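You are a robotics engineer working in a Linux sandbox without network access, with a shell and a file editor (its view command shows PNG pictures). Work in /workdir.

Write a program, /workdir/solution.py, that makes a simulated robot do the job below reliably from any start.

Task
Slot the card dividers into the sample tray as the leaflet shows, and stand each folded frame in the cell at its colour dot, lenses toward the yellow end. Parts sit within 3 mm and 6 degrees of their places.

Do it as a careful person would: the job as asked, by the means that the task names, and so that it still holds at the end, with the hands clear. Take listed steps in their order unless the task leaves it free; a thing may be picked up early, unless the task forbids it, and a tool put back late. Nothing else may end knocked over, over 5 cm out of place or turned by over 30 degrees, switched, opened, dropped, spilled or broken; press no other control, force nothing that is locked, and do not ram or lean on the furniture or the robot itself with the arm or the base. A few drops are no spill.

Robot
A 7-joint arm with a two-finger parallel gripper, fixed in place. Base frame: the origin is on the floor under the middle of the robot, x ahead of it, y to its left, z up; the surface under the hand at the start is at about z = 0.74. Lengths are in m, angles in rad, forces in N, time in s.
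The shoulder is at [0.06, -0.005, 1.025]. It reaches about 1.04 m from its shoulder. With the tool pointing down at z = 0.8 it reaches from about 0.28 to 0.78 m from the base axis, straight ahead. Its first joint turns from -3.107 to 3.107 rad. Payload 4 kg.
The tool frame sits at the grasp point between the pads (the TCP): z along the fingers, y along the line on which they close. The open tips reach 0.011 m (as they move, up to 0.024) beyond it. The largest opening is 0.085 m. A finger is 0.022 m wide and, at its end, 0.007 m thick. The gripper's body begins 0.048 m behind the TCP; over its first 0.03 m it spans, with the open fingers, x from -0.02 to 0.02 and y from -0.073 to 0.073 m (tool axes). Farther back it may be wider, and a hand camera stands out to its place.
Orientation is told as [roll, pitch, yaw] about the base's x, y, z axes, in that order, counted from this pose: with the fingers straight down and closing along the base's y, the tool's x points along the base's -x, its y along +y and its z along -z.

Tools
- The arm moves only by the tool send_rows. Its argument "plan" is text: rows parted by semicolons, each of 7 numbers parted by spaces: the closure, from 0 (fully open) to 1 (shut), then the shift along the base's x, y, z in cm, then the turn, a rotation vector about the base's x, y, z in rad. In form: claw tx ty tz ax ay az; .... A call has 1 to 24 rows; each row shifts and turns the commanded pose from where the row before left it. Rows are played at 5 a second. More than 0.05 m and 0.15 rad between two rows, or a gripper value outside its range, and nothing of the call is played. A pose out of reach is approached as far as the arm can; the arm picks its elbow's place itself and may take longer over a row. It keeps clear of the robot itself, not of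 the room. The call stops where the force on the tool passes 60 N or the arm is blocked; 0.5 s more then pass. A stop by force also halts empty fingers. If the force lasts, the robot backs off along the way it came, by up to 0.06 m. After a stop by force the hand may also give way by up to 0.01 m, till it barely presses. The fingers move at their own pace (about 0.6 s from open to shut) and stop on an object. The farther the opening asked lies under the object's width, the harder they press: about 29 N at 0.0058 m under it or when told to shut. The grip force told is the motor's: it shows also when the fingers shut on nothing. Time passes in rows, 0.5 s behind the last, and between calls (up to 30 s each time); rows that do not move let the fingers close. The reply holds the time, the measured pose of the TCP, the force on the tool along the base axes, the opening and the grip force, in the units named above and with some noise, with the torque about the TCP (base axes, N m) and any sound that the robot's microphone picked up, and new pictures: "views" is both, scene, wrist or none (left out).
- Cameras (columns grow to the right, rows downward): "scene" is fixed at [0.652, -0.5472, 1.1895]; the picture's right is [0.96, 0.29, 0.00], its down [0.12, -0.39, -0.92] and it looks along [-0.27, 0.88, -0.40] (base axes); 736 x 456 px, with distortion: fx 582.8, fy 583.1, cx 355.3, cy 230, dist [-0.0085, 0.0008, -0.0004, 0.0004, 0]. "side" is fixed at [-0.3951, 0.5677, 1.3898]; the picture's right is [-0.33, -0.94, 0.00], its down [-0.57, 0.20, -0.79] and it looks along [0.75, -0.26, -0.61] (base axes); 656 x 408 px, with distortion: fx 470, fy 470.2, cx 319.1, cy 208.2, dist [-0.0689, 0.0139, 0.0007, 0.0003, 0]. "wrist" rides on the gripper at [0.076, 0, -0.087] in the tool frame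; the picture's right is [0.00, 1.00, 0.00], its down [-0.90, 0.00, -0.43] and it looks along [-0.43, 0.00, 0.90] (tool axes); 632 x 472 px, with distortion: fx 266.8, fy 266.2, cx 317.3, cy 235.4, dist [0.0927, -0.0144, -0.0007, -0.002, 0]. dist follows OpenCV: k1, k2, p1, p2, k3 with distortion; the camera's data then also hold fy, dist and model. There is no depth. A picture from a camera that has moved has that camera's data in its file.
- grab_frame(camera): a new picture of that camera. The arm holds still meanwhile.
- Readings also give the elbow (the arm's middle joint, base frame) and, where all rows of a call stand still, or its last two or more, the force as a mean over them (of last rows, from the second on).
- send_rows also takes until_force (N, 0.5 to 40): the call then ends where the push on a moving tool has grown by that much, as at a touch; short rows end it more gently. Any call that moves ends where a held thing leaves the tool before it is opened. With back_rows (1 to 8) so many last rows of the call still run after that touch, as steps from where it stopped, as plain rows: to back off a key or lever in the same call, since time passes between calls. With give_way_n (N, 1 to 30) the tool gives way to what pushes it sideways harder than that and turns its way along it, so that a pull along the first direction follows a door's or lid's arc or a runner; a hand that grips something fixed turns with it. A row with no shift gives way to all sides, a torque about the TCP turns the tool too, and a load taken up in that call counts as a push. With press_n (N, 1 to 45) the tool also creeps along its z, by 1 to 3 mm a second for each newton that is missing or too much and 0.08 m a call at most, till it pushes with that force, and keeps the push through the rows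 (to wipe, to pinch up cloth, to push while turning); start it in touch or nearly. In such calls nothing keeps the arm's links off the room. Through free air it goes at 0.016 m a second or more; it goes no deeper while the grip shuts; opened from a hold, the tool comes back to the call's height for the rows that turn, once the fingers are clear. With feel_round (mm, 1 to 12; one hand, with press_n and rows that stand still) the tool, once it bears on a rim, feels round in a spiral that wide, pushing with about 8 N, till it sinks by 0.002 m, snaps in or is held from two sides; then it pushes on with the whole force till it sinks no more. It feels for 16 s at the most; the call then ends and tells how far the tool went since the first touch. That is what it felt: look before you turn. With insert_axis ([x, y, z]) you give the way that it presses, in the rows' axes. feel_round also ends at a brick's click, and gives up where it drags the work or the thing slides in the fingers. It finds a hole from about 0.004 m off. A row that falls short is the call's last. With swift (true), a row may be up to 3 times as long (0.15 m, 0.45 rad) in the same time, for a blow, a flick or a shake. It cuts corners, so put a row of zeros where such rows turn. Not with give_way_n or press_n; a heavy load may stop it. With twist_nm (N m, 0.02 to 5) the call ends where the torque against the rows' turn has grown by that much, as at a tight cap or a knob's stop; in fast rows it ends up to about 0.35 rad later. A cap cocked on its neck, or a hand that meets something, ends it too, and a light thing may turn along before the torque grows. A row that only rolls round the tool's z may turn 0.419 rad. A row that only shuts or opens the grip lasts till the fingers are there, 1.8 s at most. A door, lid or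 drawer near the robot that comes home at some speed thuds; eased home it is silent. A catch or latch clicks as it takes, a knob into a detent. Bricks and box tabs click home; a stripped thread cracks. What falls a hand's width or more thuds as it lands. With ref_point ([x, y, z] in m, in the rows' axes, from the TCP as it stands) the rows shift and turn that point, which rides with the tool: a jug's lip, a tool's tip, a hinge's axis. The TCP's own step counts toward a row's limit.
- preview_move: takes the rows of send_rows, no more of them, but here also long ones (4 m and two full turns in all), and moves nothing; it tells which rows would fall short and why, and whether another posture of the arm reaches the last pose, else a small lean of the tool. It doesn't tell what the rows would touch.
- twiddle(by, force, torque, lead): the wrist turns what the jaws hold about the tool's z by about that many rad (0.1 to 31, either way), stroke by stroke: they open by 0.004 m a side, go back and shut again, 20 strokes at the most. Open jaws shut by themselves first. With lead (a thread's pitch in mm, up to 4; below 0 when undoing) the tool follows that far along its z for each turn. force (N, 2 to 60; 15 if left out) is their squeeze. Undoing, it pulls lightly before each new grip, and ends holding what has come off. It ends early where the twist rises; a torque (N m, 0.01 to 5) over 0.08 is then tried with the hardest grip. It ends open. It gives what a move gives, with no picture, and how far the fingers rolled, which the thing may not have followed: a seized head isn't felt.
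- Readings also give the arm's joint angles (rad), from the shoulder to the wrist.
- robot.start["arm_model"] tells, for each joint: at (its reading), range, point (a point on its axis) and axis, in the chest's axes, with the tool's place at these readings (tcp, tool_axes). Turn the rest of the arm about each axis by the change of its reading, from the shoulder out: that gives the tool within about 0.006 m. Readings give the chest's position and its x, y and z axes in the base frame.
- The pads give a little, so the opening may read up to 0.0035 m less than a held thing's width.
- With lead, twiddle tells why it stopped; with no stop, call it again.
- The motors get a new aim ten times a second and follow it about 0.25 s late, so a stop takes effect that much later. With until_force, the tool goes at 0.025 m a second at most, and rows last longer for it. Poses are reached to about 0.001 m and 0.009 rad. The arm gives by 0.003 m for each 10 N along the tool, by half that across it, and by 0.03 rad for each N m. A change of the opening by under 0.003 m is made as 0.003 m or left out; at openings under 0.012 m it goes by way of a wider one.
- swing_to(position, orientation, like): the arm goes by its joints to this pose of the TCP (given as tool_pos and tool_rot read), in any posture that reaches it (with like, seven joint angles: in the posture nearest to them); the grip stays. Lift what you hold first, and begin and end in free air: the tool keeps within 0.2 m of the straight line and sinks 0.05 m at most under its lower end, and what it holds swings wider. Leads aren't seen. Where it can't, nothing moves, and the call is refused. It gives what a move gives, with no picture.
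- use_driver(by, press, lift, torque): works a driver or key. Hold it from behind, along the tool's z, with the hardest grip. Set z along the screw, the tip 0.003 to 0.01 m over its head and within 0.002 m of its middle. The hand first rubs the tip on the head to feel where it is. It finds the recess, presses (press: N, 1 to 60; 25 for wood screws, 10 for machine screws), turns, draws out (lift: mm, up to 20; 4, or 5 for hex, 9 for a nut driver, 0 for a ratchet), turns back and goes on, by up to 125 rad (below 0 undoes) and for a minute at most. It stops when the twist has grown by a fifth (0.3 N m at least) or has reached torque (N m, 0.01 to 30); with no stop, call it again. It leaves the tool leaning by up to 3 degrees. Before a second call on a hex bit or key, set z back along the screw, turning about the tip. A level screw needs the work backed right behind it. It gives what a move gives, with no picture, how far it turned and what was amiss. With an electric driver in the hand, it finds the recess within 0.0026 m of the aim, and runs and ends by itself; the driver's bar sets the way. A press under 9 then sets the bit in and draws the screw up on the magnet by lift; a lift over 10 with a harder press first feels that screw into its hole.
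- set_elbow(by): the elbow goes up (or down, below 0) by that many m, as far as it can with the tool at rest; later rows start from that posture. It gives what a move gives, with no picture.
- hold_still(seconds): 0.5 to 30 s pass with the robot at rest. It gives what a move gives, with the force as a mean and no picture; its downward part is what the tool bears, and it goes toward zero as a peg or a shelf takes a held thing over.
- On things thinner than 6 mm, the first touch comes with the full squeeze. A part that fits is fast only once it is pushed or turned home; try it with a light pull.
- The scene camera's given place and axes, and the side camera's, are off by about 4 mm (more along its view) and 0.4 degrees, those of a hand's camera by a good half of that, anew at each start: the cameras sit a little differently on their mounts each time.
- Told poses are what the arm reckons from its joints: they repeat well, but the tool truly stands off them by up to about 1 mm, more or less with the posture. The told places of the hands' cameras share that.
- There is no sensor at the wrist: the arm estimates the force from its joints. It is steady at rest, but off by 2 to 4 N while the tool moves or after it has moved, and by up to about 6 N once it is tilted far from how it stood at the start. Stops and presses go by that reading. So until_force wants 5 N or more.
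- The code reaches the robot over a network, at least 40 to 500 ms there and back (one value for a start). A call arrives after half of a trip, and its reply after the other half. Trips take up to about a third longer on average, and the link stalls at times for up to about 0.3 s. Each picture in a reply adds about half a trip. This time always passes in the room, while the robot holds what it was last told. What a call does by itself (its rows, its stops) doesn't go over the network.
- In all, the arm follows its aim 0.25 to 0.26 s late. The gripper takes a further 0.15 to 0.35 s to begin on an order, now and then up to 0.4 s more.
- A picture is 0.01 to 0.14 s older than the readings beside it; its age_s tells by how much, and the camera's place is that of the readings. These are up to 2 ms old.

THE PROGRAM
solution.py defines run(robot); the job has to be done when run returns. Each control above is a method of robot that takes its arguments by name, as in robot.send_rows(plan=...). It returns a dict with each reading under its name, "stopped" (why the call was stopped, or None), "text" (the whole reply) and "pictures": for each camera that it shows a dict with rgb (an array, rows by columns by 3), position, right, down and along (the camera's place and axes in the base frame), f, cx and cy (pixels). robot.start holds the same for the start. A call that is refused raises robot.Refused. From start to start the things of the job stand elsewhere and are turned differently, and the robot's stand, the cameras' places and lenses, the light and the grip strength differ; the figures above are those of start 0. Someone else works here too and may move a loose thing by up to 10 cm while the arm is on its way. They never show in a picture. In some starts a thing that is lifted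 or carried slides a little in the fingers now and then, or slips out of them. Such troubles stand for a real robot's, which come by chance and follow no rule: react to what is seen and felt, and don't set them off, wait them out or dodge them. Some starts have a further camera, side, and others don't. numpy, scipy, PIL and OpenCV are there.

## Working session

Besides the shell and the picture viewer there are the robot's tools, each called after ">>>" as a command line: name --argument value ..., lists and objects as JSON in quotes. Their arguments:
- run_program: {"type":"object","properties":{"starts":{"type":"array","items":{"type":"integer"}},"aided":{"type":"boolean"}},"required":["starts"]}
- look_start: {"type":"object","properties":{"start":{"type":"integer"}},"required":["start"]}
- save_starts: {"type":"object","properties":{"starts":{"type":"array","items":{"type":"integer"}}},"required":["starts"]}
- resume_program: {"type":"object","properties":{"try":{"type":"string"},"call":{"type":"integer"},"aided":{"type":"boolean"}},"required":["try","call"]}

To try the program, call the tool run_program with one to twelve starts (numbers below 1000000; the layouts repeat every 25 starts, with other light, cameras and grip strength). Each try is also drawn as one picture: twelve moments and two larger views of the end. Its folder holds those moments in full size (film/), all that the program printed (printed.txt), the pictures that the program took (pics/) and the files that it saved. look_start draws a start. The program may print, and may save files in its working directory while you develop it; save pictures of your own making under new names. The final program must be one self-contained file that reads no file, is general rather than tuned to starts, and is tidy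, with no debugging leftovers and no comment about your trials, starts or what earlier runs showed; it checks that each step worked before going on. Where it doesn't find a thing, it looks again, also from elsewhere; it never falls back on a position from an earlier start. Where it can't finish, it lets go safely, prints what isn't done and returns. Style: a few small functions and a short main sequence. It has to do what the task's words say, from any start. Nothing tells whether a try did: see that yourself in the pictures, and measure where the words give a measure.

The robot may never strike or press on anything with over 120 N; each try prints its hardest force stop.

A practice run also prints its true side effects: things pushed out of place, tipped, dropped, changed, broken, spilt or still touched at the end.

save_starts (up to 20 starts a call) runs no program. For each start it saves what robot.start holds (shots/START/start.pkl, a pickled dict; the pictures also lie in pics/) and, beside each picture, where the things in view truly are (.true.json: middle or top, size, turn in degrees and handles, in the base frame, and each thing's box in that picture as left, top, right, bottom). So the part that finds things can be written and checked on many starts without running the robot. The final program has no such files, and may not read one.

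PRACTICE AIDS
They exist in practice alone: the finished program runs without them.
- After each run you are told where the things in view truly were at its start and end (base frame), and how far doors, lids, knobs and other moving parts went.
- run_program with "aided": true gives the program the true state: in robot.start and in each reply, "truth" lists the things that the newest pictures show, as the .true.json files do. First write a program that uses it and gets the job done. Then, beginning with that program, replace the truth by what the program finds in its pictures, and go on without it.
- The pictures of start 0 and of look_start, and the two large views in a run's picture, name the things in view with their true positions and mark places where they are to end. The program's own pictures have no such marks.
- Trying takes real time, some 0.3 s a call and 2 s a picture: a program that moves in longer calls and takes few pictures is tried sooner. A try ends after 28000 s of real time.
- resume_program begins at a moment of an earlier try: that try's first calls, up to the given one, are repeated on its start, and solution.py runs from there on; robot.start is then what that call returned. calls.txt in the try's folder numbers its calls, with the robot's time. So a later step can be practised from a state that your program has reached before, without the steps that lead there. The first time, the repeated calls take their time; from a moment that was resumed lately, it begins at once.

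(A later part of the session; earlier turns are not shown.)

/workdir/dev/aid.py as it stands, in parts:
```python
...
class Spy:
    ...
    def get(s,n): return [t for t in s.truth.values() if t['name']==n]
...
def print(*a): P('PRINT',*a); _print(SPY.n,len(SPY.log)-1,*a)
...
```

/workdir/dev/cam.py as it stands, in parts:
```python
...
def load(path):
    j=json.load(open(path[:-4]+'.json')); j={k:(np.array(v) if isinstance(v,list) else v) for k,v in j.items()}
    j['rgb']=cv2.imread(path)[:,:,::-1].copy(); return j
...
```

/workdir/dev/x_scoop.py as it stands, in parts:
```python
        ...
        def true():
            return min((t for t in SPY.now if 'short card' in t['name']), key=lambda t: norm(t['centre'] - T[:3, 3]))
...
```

```bash
cd /workdir && python3 - <<'E'
import pickle, numpy as np
np.set_printoptions(precision=3, suppress=True, linewidth=200)
d=pickle.load(open('runs/042_start205/log.pkl','rb'))
print(d.keys())
for m in d['moves']:
    print(m if not isinstance(m,dict) else {k:(v if k!='plan' else None) for k,v in m.items()})
E
cat src/f_bench.py; cat dev/aid.py
```

```text
dict_keys(['log', 'truth', 'mount', 'moves', 'start', 'poses'])
(1, 'get_ready/lift', {'time_s': 1.3, 'tool_pos': [0.1134, 0.4449, 1.0802], 'tool_rot': [0.002, 0.0, 0.0], 'contact_force': [0.0, -1.2, 0.9], 'grip_width': 0.0852, 'grasp_force': 0.0, 'stopped': None, 'joint angles': [1.545, 0.325, 0.141, 1.354, -0.045, 1.463, 1.735]})
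(2, 'get_ready', {'time_s': 2.6, 'tool_pos': [0.1203, 0.4966, 1.0796], 'tool_rot': [-0.005, 0.004, -0.118], 'contact_force': [0.9, 0.8, 1.5], 'grip_width': 0.0852, 'grasp_force': 0.1, 'stopped': None, 'joint angles': [1.429, 0.464, -0.026, 1.147, 0.007, 1.538, 1.569]})
(3, 'get_ready/locate/survey/travel', {'time_s': 4.0, 'tool_pos': [0.1253, 0.5456, 1.08], 'tool_rot': [0.005, -0.004, -0.119], 'contact_force': [2.4, 1.1, 1.0], 'grip_width': 0.0852, 'grasp_force': 0.0, 'stopped': None, 'joint angles': [1.438, 0.59, -0.028, 0.932, 0.019, 1.614, 1.562]})
(4, 'get_ready/locate/survey', {'time_s': 10.2, 'tool_pos': [0.5896, -0.1457, 1.08], 'tool_rot': [0.003, -0.002, -1.841], 'contact_force': [3.7, 1.3, 0.7], 'grip_width': 0.0852, 'grasp_force': 0.1, 'stopped': None, 'joint angles': [-0.07, 0.604, 0.438, 0.942, -0.243, 1.635, 1.721]})
(5, 'get_ready/locate/survey', {'time_s': 12.0, 'tool_pos': [0.4804, -0.3538, 1.0808], 'tool_rot': [0.007, -0.003, -2.269], 'contact_force': [1.4, -0.2, 0.3], 'grip_width': 0.0852, 'grasp_force': 0.0, 'stopped': None, 'joint angles': [-0.452, 0.611, 0.543, 0.949, -0.298, 1.642, 1.759]})
(7, 'get_ready/locate/survey', {'time_s': 13.8, 'tool_pos': [0.5694, -0.205, 1.0798], 'tool_rot': [0.005, -0.009, -1.958], 'contact_force': [1.0, 1.5, 1.7], 'grip_width': 0.0852, 'grasp_force': 0.1, 'stopped': None, 'joint angles': [-0.164, 0.602, 0.469, 0.949, -0.253, 1.632, 1.726]})
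(9, 'get_ready/locate/survey', {'time_s': 16.3, 'tool_pos': [0.6085, -0.0395, 1.0806], 'tool_rot': [0.003, -0.005, -1.644], 'contact_force': [1.7, -1.3, 0.4], 'grip_width': 0.0852, 'grasp_force': 0.0, 'stopped': None, 'joint angles': [0.108, 0.6, 0.393, 0.941, -0.213, 1.632, 1.703]})
(11, 'get_ready/locate/survey', {'time_s': 18.2, 'tool_pos': [0.5929, 0.1326, 1.0803], 'tool_rot': [0.004, -0.007, -1.33], 'contact_force': [1.4, 1.2, 0.1], 'grip_width': 0.0852, 'grasp_force': 0.0, 'stopped': None, 'joint angles': [0.389, 0.593, 0.311, 0.941, -0.166, 1.625, 1.674]})
(13, 'get_ready/locate/survey', {'time_s': 20.0, 'tool_pos': [0.5256, 0.2903, 1.0803], 'tool_rot': [0.002, -0.009, -1.013], 'contact_force': [2.2, -0.3, 0.2], 'grip_width': 0.0852, 'grasp_force': 0.0, 'stopped': None, 'joint angles': [0.663, 0.59, 0.223, 0.939, -0.115, 1.621, 1.648]})
(15, 'get_ready/locate/survey', {'time_s': 22.6, 'tool_pos': [0.4133, 0.4207, 1.0806], 'tool_rot': [0.002, -0.003, -0.698], 'contact_force': [2.6, -0.9, -0.4], 'grip_width': 0.0852, 'grasp_force': 0.1, 'stopped': None, 'joint angles': [0.92, 0.59, 0.106, 0.93, -0.056, 1.621, 1.607]})
(17, 'get_ready/locate/survey', {'time_s': 24.4, 'tool_pos': [0.2657, 0.509, 1.0808], 'tool_rot': [0.004, -0.011, -0.388], 'contact_force': [2.0, 1.2, 0.6], 'grip_width': 0.0852, 'grasp_force': 0.0, 'stopped': None, 'joint angles': [1.204, 0.588, 0.033, 0.932, -0.007, 1.616, 1.576]})
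(19, 'get_ready/locate/survey', {'time_s': 26.1, 'tool_pos': [0.0977, 0.5479, 1.0803], 'tool_rot': [0.002, -0.009, -0.071], 'contact_force': [1.3, 1.4, 0.4], 'grip_width': 0.0852, 'grasp_force': 0.1, 'stopped': None, 'joint angles': [1.482, 0.593, -0.051, 0.927, 0.038, 1.62, 1.548]})
(21, 'get_ready/locate/survey', {'time_s': 28.1, 'tool_pos': [-0.0565, 0.5365, 1.0811], 'tool_rot': [0.002, -0.007, 0.213], 'contact_force': [2.1, 1.3, 2.0], 'grip_width': 0.0852, 'grasp_force': 0.1, 'stopped': "stopped in row 5: the arm was blocked (arm near the robot's body); the commanded pose is now the measured one", 'joint angles': [1.731, 0.597, -0.12, 0.925, 0.075, 1.623, 1.527]})
(22, 'back_off/lift', {'time_s': 29.6, 'tool_pos': [-0.0555, 0.5375, 1.1012], 'tool_rot': [0.002, -0.005, 0.21], 'contact_force': [1.8, 1.3, 1.4], 'grip_width': 0.0852, 'grasp_force': 0.1, 'stopped': None, 'joint angles': [1.731, 0.606, -0.122, 0.845, 0.077, 1.693, 1.527]})
(23, 'get_ready/lift', {'time_s': 30.5, 'tool_pos': [-0.0553, 0.5374, 1.0801], 'tool_rot': [0.002, -0.007, 0.209], 'contact_force': [1.8, -0.7, 0.2], 'grip_width': 0.0852, 'grasp_force': 0.1, 'stopped': None, 'joint angles': [1.724, 0.599, -0.129, 0.925, 0.079, 1.62, 1.524]})
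(24, 'back_off/lift', {'time_s': 31.4, 'tool_pos': [-0.0552, 0.5379, 1.0998], 'tool_rot': [0.004, -0.005, 0.209], 'contact_force': [2.8, 1.2, -0.3], 'grip_width': 0.0852, 'grasp_force': 0.2, 'stopped': None, 'joint angles': [1.726, 0.604, -0.131, 0.852, 0.08, 1.688, 1.525]})
(25, 'get_ready/lift', {'time_s': 32.2, 'tool_pos': [-0.055, 0.5374, 1.0803], 'tool_rot': [0.002, -0.005, 0.209], 'contact_force': [2.4, 0.9, 1.1], 'grip_width': 0.0852, 'grasp_force': 0.1, 'stopped': None, 'joint angles': [1.721, 0.599, -0.136, 0.925, 0.084, 1.621, 1.522]})
(26, 'back_off/lift', {'time_s': 33.1, 'tool_pos': [-0.0551, 0.5377, 1.0994], 'tool_rot': [0.002, -0.005, 0.209], 'contact_force': [2.3, 1.3, 0.5], 'grip_width': 0.0852, 'grasp_force': 0.1, 'stopped': None, 'joint angles': [1.723, 0.604, -0.14, 0.853, 0.086, 1.686, 1.524]})


# ---------------------------------------------------------------- where things are

NUDGES = [pose(x * MM, y * MM) for x, y in ((0, 0), (0, 12), (0, -12), (12, 0), (-12, 0))]


class Bench:
    """Keeps the things' poses and the cards in them, and looks for a thing that is not where it was."""

    def __init__(self, arm):
        self.arm, self.poses, self.views, self.dots = arm, {}, [], []
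        self.searches = dict.fromkeys(SHAPES, 0)
        self.cards = {"tray": [], "long holder": [(LONG_CARD, pose(0, y, FLOOR)) for y in LONG_SLOTS],
                      "short holder": [(SHORT_CARD, pose(0, y, FLOOR)) for y in SHORT_SLOTS]}

    def scene(self, name):
        """A tray or holder with its cards."""
        T = self.locate(name)
        return [(SHAPES[name], T)] + [(card, T @ place) for card, place in self.cards[name]]

    def obstacles(self, views):
        """All that is known to stand on the bench; the tray and the holders are measured anew where they show."""
        for name in self.cards:
            (shape, T), *cards = self.scene(name)
            found = best(fit(views, shape, T @ nudge, cards) for nudge in NUDGES)
            if found.share > 0.6 and found.count > 100:
                self.poses[name] = slid(T, found.pose)
        return [(GUIDES, self.locate("tray"))] + [part for name in self.cards for part in self.scene(name)] + [
            (BULK if name in FRAMES else SHAPES[name], T) for name, T in self.poses.items() if name not in self.cards]

    def survey(self, attempt):
        """Pictures of the whole bench from above the leaflet, from another side at each attempt."""
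        arm, self.views = self.arm, []
        radius, turn = ((0.55, np.pi / 2), (0.6, -np.pi / 2), (0.55, 2.3))[attempt % 3]
        if "tray" in self.poses:
            azimuths = polar(self.poses["tray"])[0] + np.radians(range(-72, 55, 18))
        else:
            azimuths = np.radians(range(-40 - 36 * attempt, 105 + 18 * attempt, 18))
        arm.travel(from_polar(polar(arm.aim)[0], radius, SURVEY_HEIGHT, turn))
        for azimuth in azimuths:
            arm.arc(from_polar(azimuth, radius, SURVEY_HEIGHT, turn))
            self.views.append(arm.look())

    def locate(self, name):
        """A thing's pose; where it is not known, the whole bench is searched."""
        for attempt in range(3):
            if name not in self.poses and self.searches[name] < 6:
                self.searches[name] += 1
                self.survey(attempt)
                self.poses = spot(self.views) | self.poses
                if name in FRAMES and name not in self.poses:
                    self.seek_on_top(name)
        if name not in self.poses:
            raise Trouble(f"the {name}{' frame' * (name in FRAMES)} was not found")
        return self.poses[name]

    def seek_on_top(self, colour):
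        """Searches the newest survey for a frame that has fallen on the short holder or on the dividers."""
        for name, top in (("short holder", HOLDER_TOP), ("tray", FLOOR + CARD_HEIGHT)):
            if name in self.poses:
                T = raised(self.poses[name], top) @ FACE_DOWN
                view = min(self.views, key=lambda view: norm(view.eye - T[:3, 3]))
                found = fit_frame(view, FRAMES[colour], T, self.scene(name), LYING_ANYWHERE, 4000)
                if found.share > 0.5:
                    self.poses[colour] = slid(T, found.pose)

    def measure(self, name, view, others=()):
        """Fits a thing near its last pose; tells whether it is there, and else forgets that pose."""
        T = self.poses[name]
        if name in FRAMES:
            scene = [part for other in self.cards if other in self.poses for part in self.scene(other)]
            found = fit_frame(view, FRAMES[name], T, scene, leeway(T))
            if found.share < 0.42 and upright(T):
                T = T @ TOPPLED
                found = fit_frame(view, FRAMES[name], T, scene, LYING)
        else:
            scene = [*self.scene(name)[1:], *others]
            found = best([fit([view], SHAPES[name], T, scene), fit([view], SHAPES[name], T, scene, reaches=(3, 2, 2))])
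        there = found.share > 0.42 and found.count > 30 and (name in FRAMES or found.ends > 0.3)
        if there:
            self.poses[name] = slid(T, found.pose)
        else:
            del self.poses[name]
        return there

    def visit(self, name, stance, held=None):
        """Takes the hand to a pose given in the tray's or a holder's frame, and measures that from there."""
        for _ in range(3):
            self.arm.travel(self.locate(name) @ stance)
            view = self.arm.look()
            if self.measure(name, view, [(held[0], view.hand @ held[1])] if held else []):
                return view
        raise Trouble(f"the {name} did not show where it was")

    def easiest(self, name, stances):
        return min(stances, key=lambda stance: effort(self.locate(name) @ stance))

    def get_ready(self):
        """Finds the tray, the camera's true mount and the colours of the dots."""
        arm, views = self.arm, []
        arm.unwind()
        self.poses.clear()
        azimuth, radius = polar(self.locate("tray"))[:2]
        for turn in (1.7, 0, -1.7):
            arm.travel(from_polar(azimuth, min(radius, SAFE_RADIUS), TABLE + 0.2, turn))
            views.append(arm.look())
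        mount, tray = calibrate(views, self.poses["tray"])
        if min(fit([view], TRAY, tray, reaches=(2,)).share for view in views) < 0.6:
            raise Trouble("the pictures of the tray do not agree")
        for view in self.views:
            view.camera = view.hand @ mount
        arm.mount, self.poses = mount, spot(self.views) | {"tray": slid(self.poses["tray"], tray)}
        stances = [pose(*TRAY.dots.mean(0), yaw) @ pose(0.05, 0, 0.11) for yaw in CROSSWISE]
        self.dots = read_dots(self.visit("tray", self.easiest("tray", stances)), self.poses["tray"])

# ================= development harness
import pickle,sys,traceback
np.set_printoptions(suppress=True,linewidth=200,precision=2)
def show(T): return np.r_[T[:3,3]*1000,np.degrees(Rotation.from_matrix(T[:3,:3]).as_euler('xyz'))]
LOG=[]; SPY=None
def P(*a): LOG.append(' '.join(str(x) for x in (SPY.n,len(SPY.log)-1,*a)))
def stack(): return '/'.join(f.name for f in traceback.extract_stack() if f.name in WATCH)
WATCH=set('survey locate get_ready visit take pinch insert inspect is_home in_hand carry stage set_down trim touch feel grip open_to lift travel back_off release shift recover find drag stand_up regrip turn_over'.split())
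class Spy:
    def __init__(s,robot):
        s.r=robot; s.start=robot.start; s.Refused=robot.Refused; s.log=[]; s.truth={}; s.last=robot.start; s.note(robot.start); s.n=0; s.now=[]; s.moves=[]; s.parts=[]
    def note(s,r):
        for t in r.get('truth') or []:
            if 'centre' in t and 'size' in t:
                for k in list(s.truth):
                    if k[0]==t['name'] and norm(np.subtract(k[1],t['centre']))<.012: del s.truth[k]
                s.truth[(t['name'],tuple(t['centre']))]=t
    def get(s,n): return [t for t in s.truth.values() if t['name']==n]
    def grab_frame(s,**k):
        r=s.r.grab_frame(**k); s.note(r); s.n+=1; s.now=r.get('truth') or []
        p=dict(r['pictures'][k['camera']]); p['rgb']=cv2.imencode('.png',p['rgb'])[1]
        s.log.append(dict(tag=stack(),pic=p,width=s.last['grip_width'],truth=r.get('truth'),call=s.n,cam=k['camera']))
        return r
    def __getattr__(s,name):
        def f(**k):
            r=getattr(s.r,name)(**k); s.n+=1
            if 'grip_width' in r:
                s.last=r; tag=stack()
                s.moves.append((s.n,tag,{k:r[k] for k in ('time_s','tool_pos','tool_rot','contact_force','grip_width','grasp_force','stopped','joint angles')}))
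                if 'short' in r['text']: P(tag,'SHORT',r['text'][:330].replace('\n',' '),r['joint angles'])
                if r['stopped'] or tag.endswith('insert/feel') or tag.endswith('touch') or tag.endswith('shift') or tag.endswith('feel') or tag.endswith('grip/open_to') or 'sound' in r['text'] or 'thud' in r['text']:
                    P(tag,'z %.1f F %s w %.1f %s'%(1000*(r['tool_pos'][2]-TABLE),r['contact_force'],r['grip_width']*1000,str(r['stopped'])[:110]),r.get('sound',''))
            return r
        return f
def tpose(t):
    T=pose(*t['centre'][:2],TABLE,np.radians(t['yaw']))
    if t['name']=='sample tray': T=T@pose(.004,.007)
    if t['name']=='short divider holder': T=T@pose(yaw=np.pi/2)
    if 'card' in t['name']: T=raised(T,t['foot_top_z'][0]-TABLE)
    if t['name']=='sample frame':
        T=raised(T,t['foot_top_z'][0]-TABLE)
        if t['tilt']>80 and t['foot_top_z'][1]-t['foot_top_z'][0]<.016: T=T@FACE_DOWN
    return T
NAMES={id(TRAY):('tray','sample tray'),id(LONG_CARD):('lcard','long card divider'),id(SHORT_CARD):('scard','short card divider'),id(LONG_HOLDER):('lhold','long divider holder'),id(SHORT_HOLDER):('shold','short divider holder'),**{id(w):(c,'sample frame') for c,w in FRAMES.items()}}
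_fit=fit; _best=best; _ff=fit_frame; QUIET=[0]
def note(shape,T,f):
    nm,tn=NAMES.get(id(shape),('?','?'))
    c=[t for t in SPY.now if t['name']==tn]; e=''
    if c:
        t=min(c,key=lambda t:norm((tpose(t)-f.pose)[:3,3])); d=show(inv(f.pose)@tpose(t)); e='true %.1f %.1f %.1f yaw %.1f tilt %d'%(*d[:3],(d[5]+90)%180-90,t['tilt'])
        if 'card' in nm:
            C=f.pose@CENTRE; t=min(c,key=lambda t:norm(t['centre']-C[:3,3])); e='true %s yaw %.1f tilt %.0f/%d'%(apply(inv(C),np.array(t['centre']))/MM,(t['yaw']-np.degrees(yaw_of(C))+90)%180-90,np.degrees(np.arccos(min(1,C[2,2]))),t['tilt'])
    SPY.log[-1].setdefault('fits',[]).append((nm,T,f.pose,f.share,f.ends,f.count))
    P(stack(),nm,'%.2f %.2f %d'%f[1:],'d',show(inv(T)@f.pose),e)
def fit(views,shape,T,*a,**k):
    f=_fit(views,shape,T,*a,**k)
    if not QUIET[0] and not stack().endswith('locate'): note(shape,T,f)
    return f
def fit_frame(view,frame,T,*a):
    QUIET[0]=1; f=_ff(view,frame,T,*a); QUIET[0]=0; note(frame,T,f); return f
_flc=fit_loose_card
def fit_loose_card(views,card,T,*a):
    SPY.log[-1]['loose']=(card is LONG_CARD,T,[([k for k,v in globals().items() if v is s and k.isupper()][0],Q) for s,Q in a[0]],a[1],dict(BENCH_.poses))
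    QUIET[0]=1; f=_flc(views,card,T,*a); QUIET[0]=0; note(card,T,f)
    print('FOUND %.2f %d'%(f.share,f.count),show(inv(BENCH_.poses['tray'])@f.pose@CENTRE).round().astype(int),LOG[-1].split('true')[-1]); return f
def _log(cls,name,what):
    f=getattr(cls,name)
    def g(self,*a): print(name.upper(),what(self,*a)); return f(self,*a)
    setattr(cls,name,g)
_log(Stray,'take',lambda s,T,p:'x %.0f roll %.0f d %.0f'%(p.pose[0,3]/MM,np.degrees(p.roll),28*np.cos(p.roll)+(tip_depth(p.opening)-(inv(pose(roll=p.roll))@p.pose)[2,3])/MM)+str(polar(T@p.pose)))
_log(Stray,'shift',lambda s,p:('STAND' if len(p.hands)>2 else 'ALONG',round(p.opening/MM),bool(p.grazing),*[show(inv(BENCH_.poses['tray'])@h)[:3].round().astype(int).tolist() for h in (p.hands[0],p.hands[1])]))
_log(Divider,'turn_over',lambda s:'')
_print=print
def print(*a): P('PRINT',*a); _print(SPY.n,len(SPY.log)-1,*a)
_Bench=Bench.__init__
def _init(self,arm):
    global BENCH_; BENCH_=self; _Bench(self,arm)
Bench.__init__=_init
_spot=spot
def spot(views):
    QUIET[0]=1; r=_spot(views); QUIET[0]=0; P('SPOT',{k:list(map(int,show(T))) for k,T in r.items()})
    if SPY.n>32 or len(r)<10: print('SEARCH',stack(),len(r),[k for k,T in r.items() if not upright(T)])
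    return r
_ti=Trouble.__init__
def _tinit(self,m): _ti(self,m); print('TROUBLE',stack(),m)
Trouble.__init__=_tinit
def _wrap(cls):
    mv,ih=cls.move,cls.is_home
    def move(self): P('MOVE',self.name); SPY.parts.append(self.name); return mv(self)
    def is_home(self):
        r=ih(self); (print if getattr(self,'stray',None) and r else P)('HOME',self.name,r); return r
    cls.move,cls.is_home=move,is_home
_wrap(Divider); _wrap(Frame)
_stage=Frame.stage
def _st(self,*a): print('STAGE',self.name); return _stage(self,*a)
Frame.stage=_st
_run=run
def run(robot):
    global SPY; SPY=Spy(robot)
    try: _run(SPY)
    finally:
        for t in SPY.now:
            if t.get('tilt',0)>12: _print('TILTED',t['name'],t['centre'],t['yaw'],t['tilt'],t['foot_top_z'])
        _print('again',[n for i,n in enumerate(SPY.parts) if n in SPY.parts[:i]],'dots',BENCH_.dots==list(FRAMES),'pics',len(SPY.log),'calls',SPY.n,'time',SPY.last['time_s'])
        open('log.txt','w').write('\n'.join(LOG)+'\n')
        pickle.dump(dict(log=SPY.log,truth=list(SPY.truth.values()),mount=BENCH_.arm.mount,moves=SPY.moves,start=SPY.start.get('truth'),poses=BENCH_.poses),open('log.pkl','wb'))
```

```bash
cd /workdir && ls runs/042_start205 runs/042_start205/film; cat runs/042_start205/printed.txt | head -30
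```

```text
runs/042_start205:
calls.txt
film
film.png
log.pkl
log.txt
pics
printed.txt
solution.py

runs/042_start205/film:
00_0s.png
01_0s.png
02_10s.png
03_10s.png
04_16s.png
05_16s.png
06_23s.png
07_23s.png
08_28s.png
09_28s.png
10_33s.png
11_33s.png
21 7 TROUBLE get_ready/locate/survey the arm did not get there
26 7 Not done: nothing is placed, as the tray was not made out.
again [] dots False pics 8 calls 26 time 33.1
```

View /workdir/runs/042_start205/film.png

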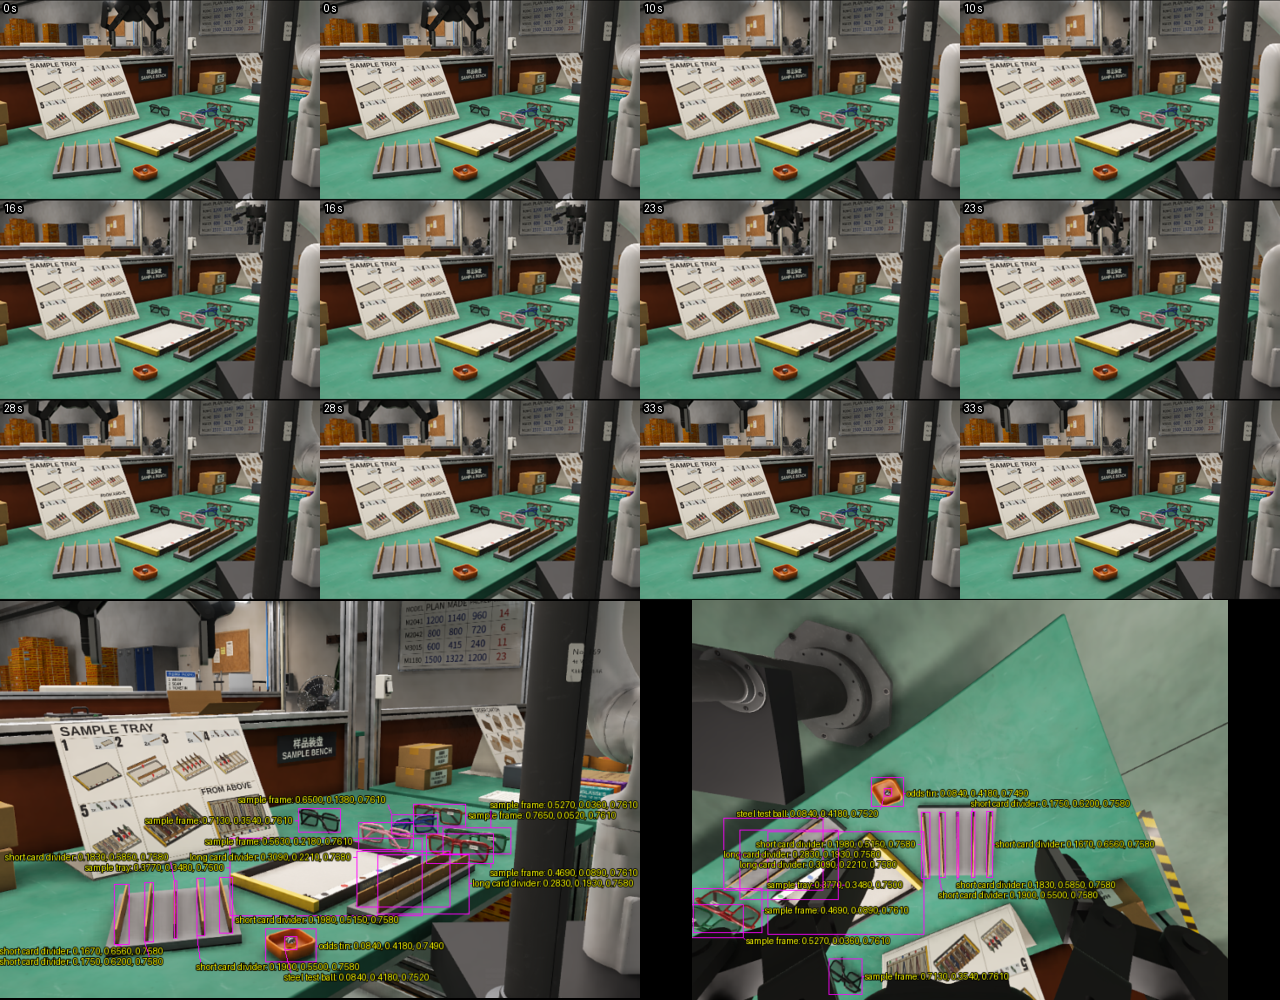

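```bash
cd /workdir && ls runs/042_start205/pics | head -20; python3 - <<'E'
import json,glob
for f in sorted(glob.glob('/workdir/runs/042_start205/pics/000*.json')):
    d=json.load(open(f)); print(f,{k:v for k,v in d.items() if k in('position','along')} if isinstance(d,dict) else '')
E
grep -l "robot's body" runs/*/log.txt; grep -h "robot's body" runs/*/log.txt | cut -c1-260 | head -20
```

```text
000_scene.json
000_scene.png
000_side.json
000_side.png
000_wrist.json
000_wrist.png
007_wrist.json
007_wrist.png
009_wrist.json
009_wrist.png
012_wrist.json
012_wrist.png
014_wrist.json
014_wrist.png
016_wrist.json
016_wrist.png
019_wrist.json
019_wrist.png
021_wrist.json
021_wrist.png
/workdir/runs/042_start205/pics/000_scene.json {'position': [-0.5472, 0.4117, 1.0645], 'along': [0.9791, -0.0241, -0.2018]}
/workdir/runs/042_start205/pics/000_side.json {'position': [0.4917, -0.7864, 1.6412], 'along': [-0.0387, 0.8125, -0.5816]}
/workdir/runs/042_start205/pics/000_wrist.json {'position': [0.0373, 0.4455, 1.1587], 'along': [0.4301, 0.0021, -0.9028]}
runs/042_start205/log.txt
21 7 get_ready/locate/survey z 341.1 F [2.1, 1.3, 2.0] w 85.2 stopped in row 5: the arm was blocked (arm near the robot's body); the commanded pose is now the measured one 
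```

>>> look_start --start 205

```text
time_s: 0.0
tool_pos: [0.1132, 0.4452, 1.0726]
tool_rot: [0.002, 0.0, 0.0]
contact_force: [0.0, 0.0, 0.0]
torque: [0.0, 0.0, 0.0]
grip_width: 0.0852
grasp_force: 0.0
joint angles: [1.546, 0.328, 0.143, 1.375, -0.047, 1.44, 1.737]
elbow: [0.0689, 0.1359, 1.4229]
chest position: [0.0001, 0.0001, 1.025]
chest axes: [[1.0, 0.0004, 0.0], [-0.0004, 1.0, 0.0], [0.0, 0.0, 1.0]]
pictures: runs/043_start205/pics/000_scene.png, runs/043_start205/pics/000_wrist.png, runs/043_start205/pics/000_side.png
```

View /workdir/runs/043_start205/pics/000_side.png

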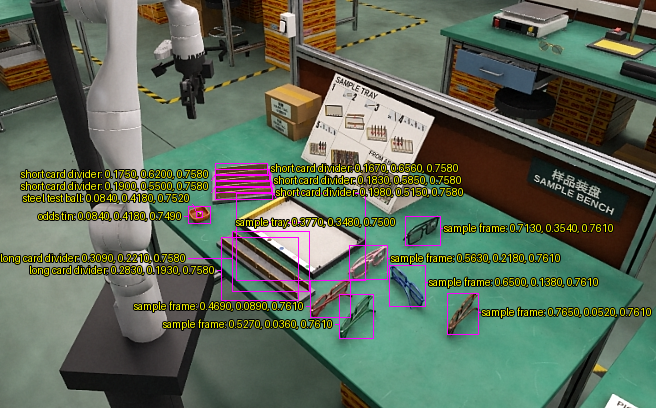

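```bash
cd /workdir && python3 - <<'E'
import pickle,glob,numpy as np
np.set_printoptions(precision=3, suppress=True, linewidth=200)
fs=sorted(glob.glob('shots/*/start.pkl'))
print(len(fs))
s=pickle.load(open(fs[0],'rb'))
print(s.keys()); print(s['arm_model']); print(s['text'][:1500])
E
```

```text
25
dict_keys(['stopped', 'text', 'time_s', 'tool_pos', 'tool_rot', 'contact_force', 'torque', 'grip_width', 'grasp_force', 'joint angles', 'elbow', 'chest position', 'chest axes', 'pictures', 'arm_model'])
{'at': [0.04189, 0.38188, -0.57893, 1.39696, 0.20874, 1.42297, 2.52427], 'range': [[-3.05433, 3.05433], [-2.19911, 2.19911], [-3.05433, 3.05433], [0.03491, 2.53073], [-3.05433, 3.05433], [-2.04204, 2.04204], [-3.05433, 3.05433]], 'point': [[0.06, 0.0, -0.1284], [0.0602, -0.0054, 0.0], [0.1388, -0.0085, 0.1952], [0.2137, 0.0, 0.3918], [0.3783, 0.1247, 0.3625], [0.4636, 0.1855, 0.3469], [0.4637, 0.1856, 0.1795]], 'axis': [[0.0, 0.0, 1.0], [-0.0418, 0.9991, 0.0], [-0.3723, -0.0156, -0.928], [-0.5423, 0.8151, 0.2039], [-0.8062, -0.5731, 0.1467], [-0.5795, 0.815, -0.001], [-0.0012, 0.0004, 1.0]], 'slides': [False, False, False, False, False, False, False], 'tcp': [0.4638, 0.1855, 0.0374], 'tool_axes': [[-1.0, -0.0009, -0.0012], [-0.0009, 1.0, -0.0004], [0.0012, -0.0004, -1.0]]}
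time_s: 0.0
tool_pos: [0.4639, 0.1856, 1.0623]
tool_rot: [0.0, -0.002, 0.002]
contact_force: [0.0, 0.0, 0.0]
torque: [0.0, 0.0, 0.0]
grip_width: 0.0851
grasp_force: 0.0
joint angles: [0.042, 0.382, -0.579, 1.396, 0.209, 1.422, 2.524]
elbow: [0.2141, 0.0, 1.417]
chest position: [-0.0, 0.0001, 1.025]
chest axes: [[1.0, 0.0004, 0.0], [-0.0004, 1.0, 0.0], [0.0, 0.0, 1.0]]
```

```bash
cd /workdir && python3 - <<'E'
import pickle,glob,json,numpy as np,cv2
np.set_printoptions(precision=3, suppress=True, linewidth=200)
ims=[]
for n in range(25):
    s=pickle.load(open(f'shots/{n}/start.pkl','rb'))
    T={}
    for f in glob.glob(f'shots/{n}/pics/*.true.json'):
        d=json.load(open(f))
        d=d if isinstance(d,list) else d.get('things',d)
        for t in d:
            if 'centre' in t: T[(t['name'],tuple(np.round(t['centre'],2)))]=t
    az=[np.degrees(np.arctan2(t['centre'][1],t['centre'][0]-.06)) for t in T.values() if any(k in t['name'] for k in('frame','card','tray'))]
    tr=[np.degrees(np.arctan2(t['centre'][1],t['centre'][0]-.06)) for t in T.values() if t['name']=='sample tray']
    p=s['tool_pos']
    print(n,'az %.0f..%.0f'%(min(az),max(az)),'tray',np.round(tr),'hand %.0f'%np.degrees(np.arctan2(p[1],p[0]-.06)),len(az),'scene',np.array(s['pictures']['scene']['position']),'side' in s['pictures'] and np.array(s['pictures']['side']['position']))
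    if 'side' in s['pictures']:
        im=cv2.resize(s['pictures']['side']['rgb'][:,:,::-1],(400,250)); cv2.putText(im,str(n),(5,25),0,.8,(0,255,255),2); ims.append(im)
while len(ims)%4: ims.append(ims[0]*0)
cv2.imwrite('dev/v/m.jpg',np.vstack([np.hstack(ims[i:i+4]) for i in range(0,len(ims),4)]))
E
```

```text
0 az -0..85 tray [48.] hand 25 14 scene [ 0.652 -0.547  1.19 ] [-0.395  0.568  1.39 ]
1 az 6..77 tray [41.] hand 46 14 scene [ 0.983 -0.459  1.136] [ 0.853 -0.656  1.719]
2 az 2..70 tray [38.] hand 11 14 scene [-0.251  0.831  1.093] [-0.249  0.784  1.849]
3 az 0..75 tray [41.] hand -3 14 scene [-0.388  0.527  1.278] [ 1.012 -0.31   1.416]
4 az -4..80 tray [45.] hand 44 14 scene [-0.319  0.769  1.223] [ 0.59  -0.811  1.605]
5 az 4..81 tray [48.] hand 2 14 scene [ 0.469 -0.595  1.252] [-0.582  0.614  1.733]
6 az -3..78 tray [39.] hand 7 14 scene [ 0.675 -0.754  1.063] [-0.121  0.395  1.727]
7 az 0..79 tray [48.] hand 57 14 scene [ 0.728 -0.603  1.119] [ 0.69  -0.28   1.657]
8 az -9..69 tray [33.] hand 45 14 scene [ 1.09  -0.492  1.137] [ 0.889 -1.02   2.006]
9 az -7..86 tray [50.] hand 15 14 scene [-0.715  0.855  1.415] [-0.364  0.378  1.558]
10 az -48..29 tray [-3.] hand -4 14 scene [0.276 0.851 1.163] [ 0.189 -0.82   1.572]
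11 az -0..81 tray [48.] hand 61 14 scene [-0.712  0.922  1.163] [ 0.636 -0.58   1.399]
12 az -4..80 tray [48.] hand 82 14 scene [ 0.818 -0.963  1.113] [-0.119  0.803  1.541]
13 az 11..86 tray [53.] hand 33 14 scene [ 0.653 -0.497  1.266] [-0.325  0.506  1.633]
14 az 8..88 tray [57.] hand 89 14 scene [ 0.44  -0.532  1.202] [ 0.823 -0.893  1.968]
15 az 0..76 tray [41.] hand 81 14 scene [ 0.921 -0.47   1.194] [ 0.576 -0.629  1.818]
16 az -4..83 tray [46.] hand 56 14 scene [ 0.691 -0.584  1.097] [ 0.985 -0.822  2.061]
17 az -13..75 tray [42.] hand 7 14 scene [-0.415  0.563  1.19 ] [ 0.759 -0.35   1.623]
18 az 5..80 tray [50.] hand 98 14 scene [ 0.483 -0.564  1.23 ] [ 0.531 -1.059  1.889]
19 az -1..74 tray [41.] hand 22 14 scene [-0.319  0.62   1.152] [ 0.648 -0.31   1.601]
20 az -7..73 tray [32.] hand -7 14 scene [-0.624  0.619  1.429] [-1.109  0.877  2.264]
21 az 4..80 tray [50.] hand 77 14 scene [ 1.016 -0.692  1.446] [ 0.923 -0.809  2.066]
22 az 0..85 tray [47.] hand 47 14 scene [ 0.479 -0.593  1.286] [ 0.74  -0.44   1.948]
23 az 7..84 tray [52.] hand 68 14 scene [ 0.879 -0.367  1.295] [ 0.886 -0.936  1.907]
24 az 1..82 tray [54.] hand 35 14 scene [-0.71   1.005  1.109] [-0.19   0.59   1.628]
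```

View /workdir/dev/v/m.jpg

```text
The path /workdir/dev/v/m.jpg does not exist. Please provide a valid path.
```

View /workdir/dev/v/m.jpg

```text
The path /workdir/dev/v/m.jpg does not exist. Please provide a valid path.
```

```bash
cd /workdir && ls dev dev/v v 2>&1 | head -150 | tr '\n' ' '; cat dev/sf.py
```

```text
ls: cannot access 'dev/v': No such file or directory dev: aid.py ba0.pkl base.py build.py cam.py cheat.py ed.py ev.py ex1.py ex2.py ex3.py ex4.py ex5.py frame_ba.py gather.py geo.py lay.py lib.py lm.py mont.py sf.py slips.py solution_023.py solution_039.py t_bench.py t_cal.py t_clear.py t_col.py t_cue.py t_e.py t_end.py t_fr.py t_full.py t_h2.py t_hunt.py t_ins.py t_lens.py t_loose.py t_loose2.py t_ly.py t_lysp.py t_mc.py t_mc1.py t_mount.py t_mv.py t_notch.py t_ob.py t_pin.py t_pink.py t_plan.py t_post.py t_reach.py t_rib.py t_room.py t_spot.py t_spot2.py t_sum.py t_tin.py t_tray.py t_x.py t_zoom.py tl.py tray_ba.py tray_ba2.py x_cdrop.py x_drop.py x_far.py x_low.py x_res.py x_right.py x_scoop.py x_stand.py  v: a.jpg m.jpg m1.jpg m2.jpg m_scene0.jpg m_scene1.jpg m_side0.jpg m_side1.jpg m_wrist0.jpg m_wrist1.jpg scene0.png side0.png thin_009_start0.png thin_010_start1.png thin_010_start19.png thin_010_start2.png thin_010_start20.png thin_010_start3.png thin_011_start10.png thin_011_start11.png thin_011_start12.png thin_011_start13.png thin_011_start14.png thin_011_start4.png thin_011_start5.png thin_011_start6.png thin_011_start7.png thin_011_start8.png thin_011_start9.png wrist0.png from lib import *
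# sf.py RUN n1,n2 [scale] [names] [crop]: draws the best fits in the pictures
SH={'tray':TRAY,'lcard':LONG_CARD,'scard':SHORT_CARD,'lhold':LONG_HOLDER,'shold':SHORT_HOLDER,**FRAMES}
SEATS=[(LONG_CARD,pose(0,y,FLOOR,np.pi)) for y in (RAIL,-RAIL)]+[(SHORT_CARD,pose((n-2)*PITCH,0,FLOOR,np.pi/2)) for n in range(5)]
def view_of(L,n):
    e=L['log'][n]; return View(e['pic'],L['mount'],e['width'])
if __name__=='__main__':
    L=load_log(glob.glob(f'/workdir/runs/{sys.argv[1]}*')[0]); sc=float(sys.argv[3]) if len(sys.argv)>3 else 1.5; ims=[]
    for n in map(int,sys.argv[2].split(',')):
        v=view_of(L,n); top={}
        for nm,T0,T,share,ends,count in L['log'][n].get('fits',[]):
            if nm in SH and share>top.get(nm,(0,))[0]: top[nm]=(share,T)
        want=sys.argv[4].split(',') if len(sys.argv)>4 and sys.argv[4]!='-' else [k for k in top if k!='tray' or len(top)==1]
        im=draw(v,[(SH[k],T,[(c,T@p) for c,p in SEATS] if k=='tray' else ()) for k,(s,T) in top.items() if k in want],sc)
        if len(sys.argv)>5: a,b,c,d=[int(int(x)*sc) for x in sys.argv[5].split(',')]; im=im[b:d,a:c].copy()
        cv2.putText(im,str(n),(5,20),0,.6,(0,255,255),2); ims.append(im)
    mont(ims,'/workdir/v/m.jpg',min(2,len(ims)))
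```

```bash
cd /workdir && python3 - <<'E'
import pickle,glob,json,numpy as np,cv2
ims=[]
for n in range(25):
    s=pickle.load(open(f'shots/{n}/start.pkl','rb'))
    if 'side' in s['pictures']:
        im=cv2.resize(s['pictures']['side']['rgb'][:,:,::-1],(320,200)); cv2.putText(im,str(n),(5,25),0,.8,(0,255,255),2); ims.append(im)
while len(ims)%5: ims.append(ims[0]*0)
cv2.imwrite('v/m.jpg',np.vstack([np.hstack(ims[i:i+5]) for i in range(0,len(ims),5)]))
E
```

```text
(no output)
```

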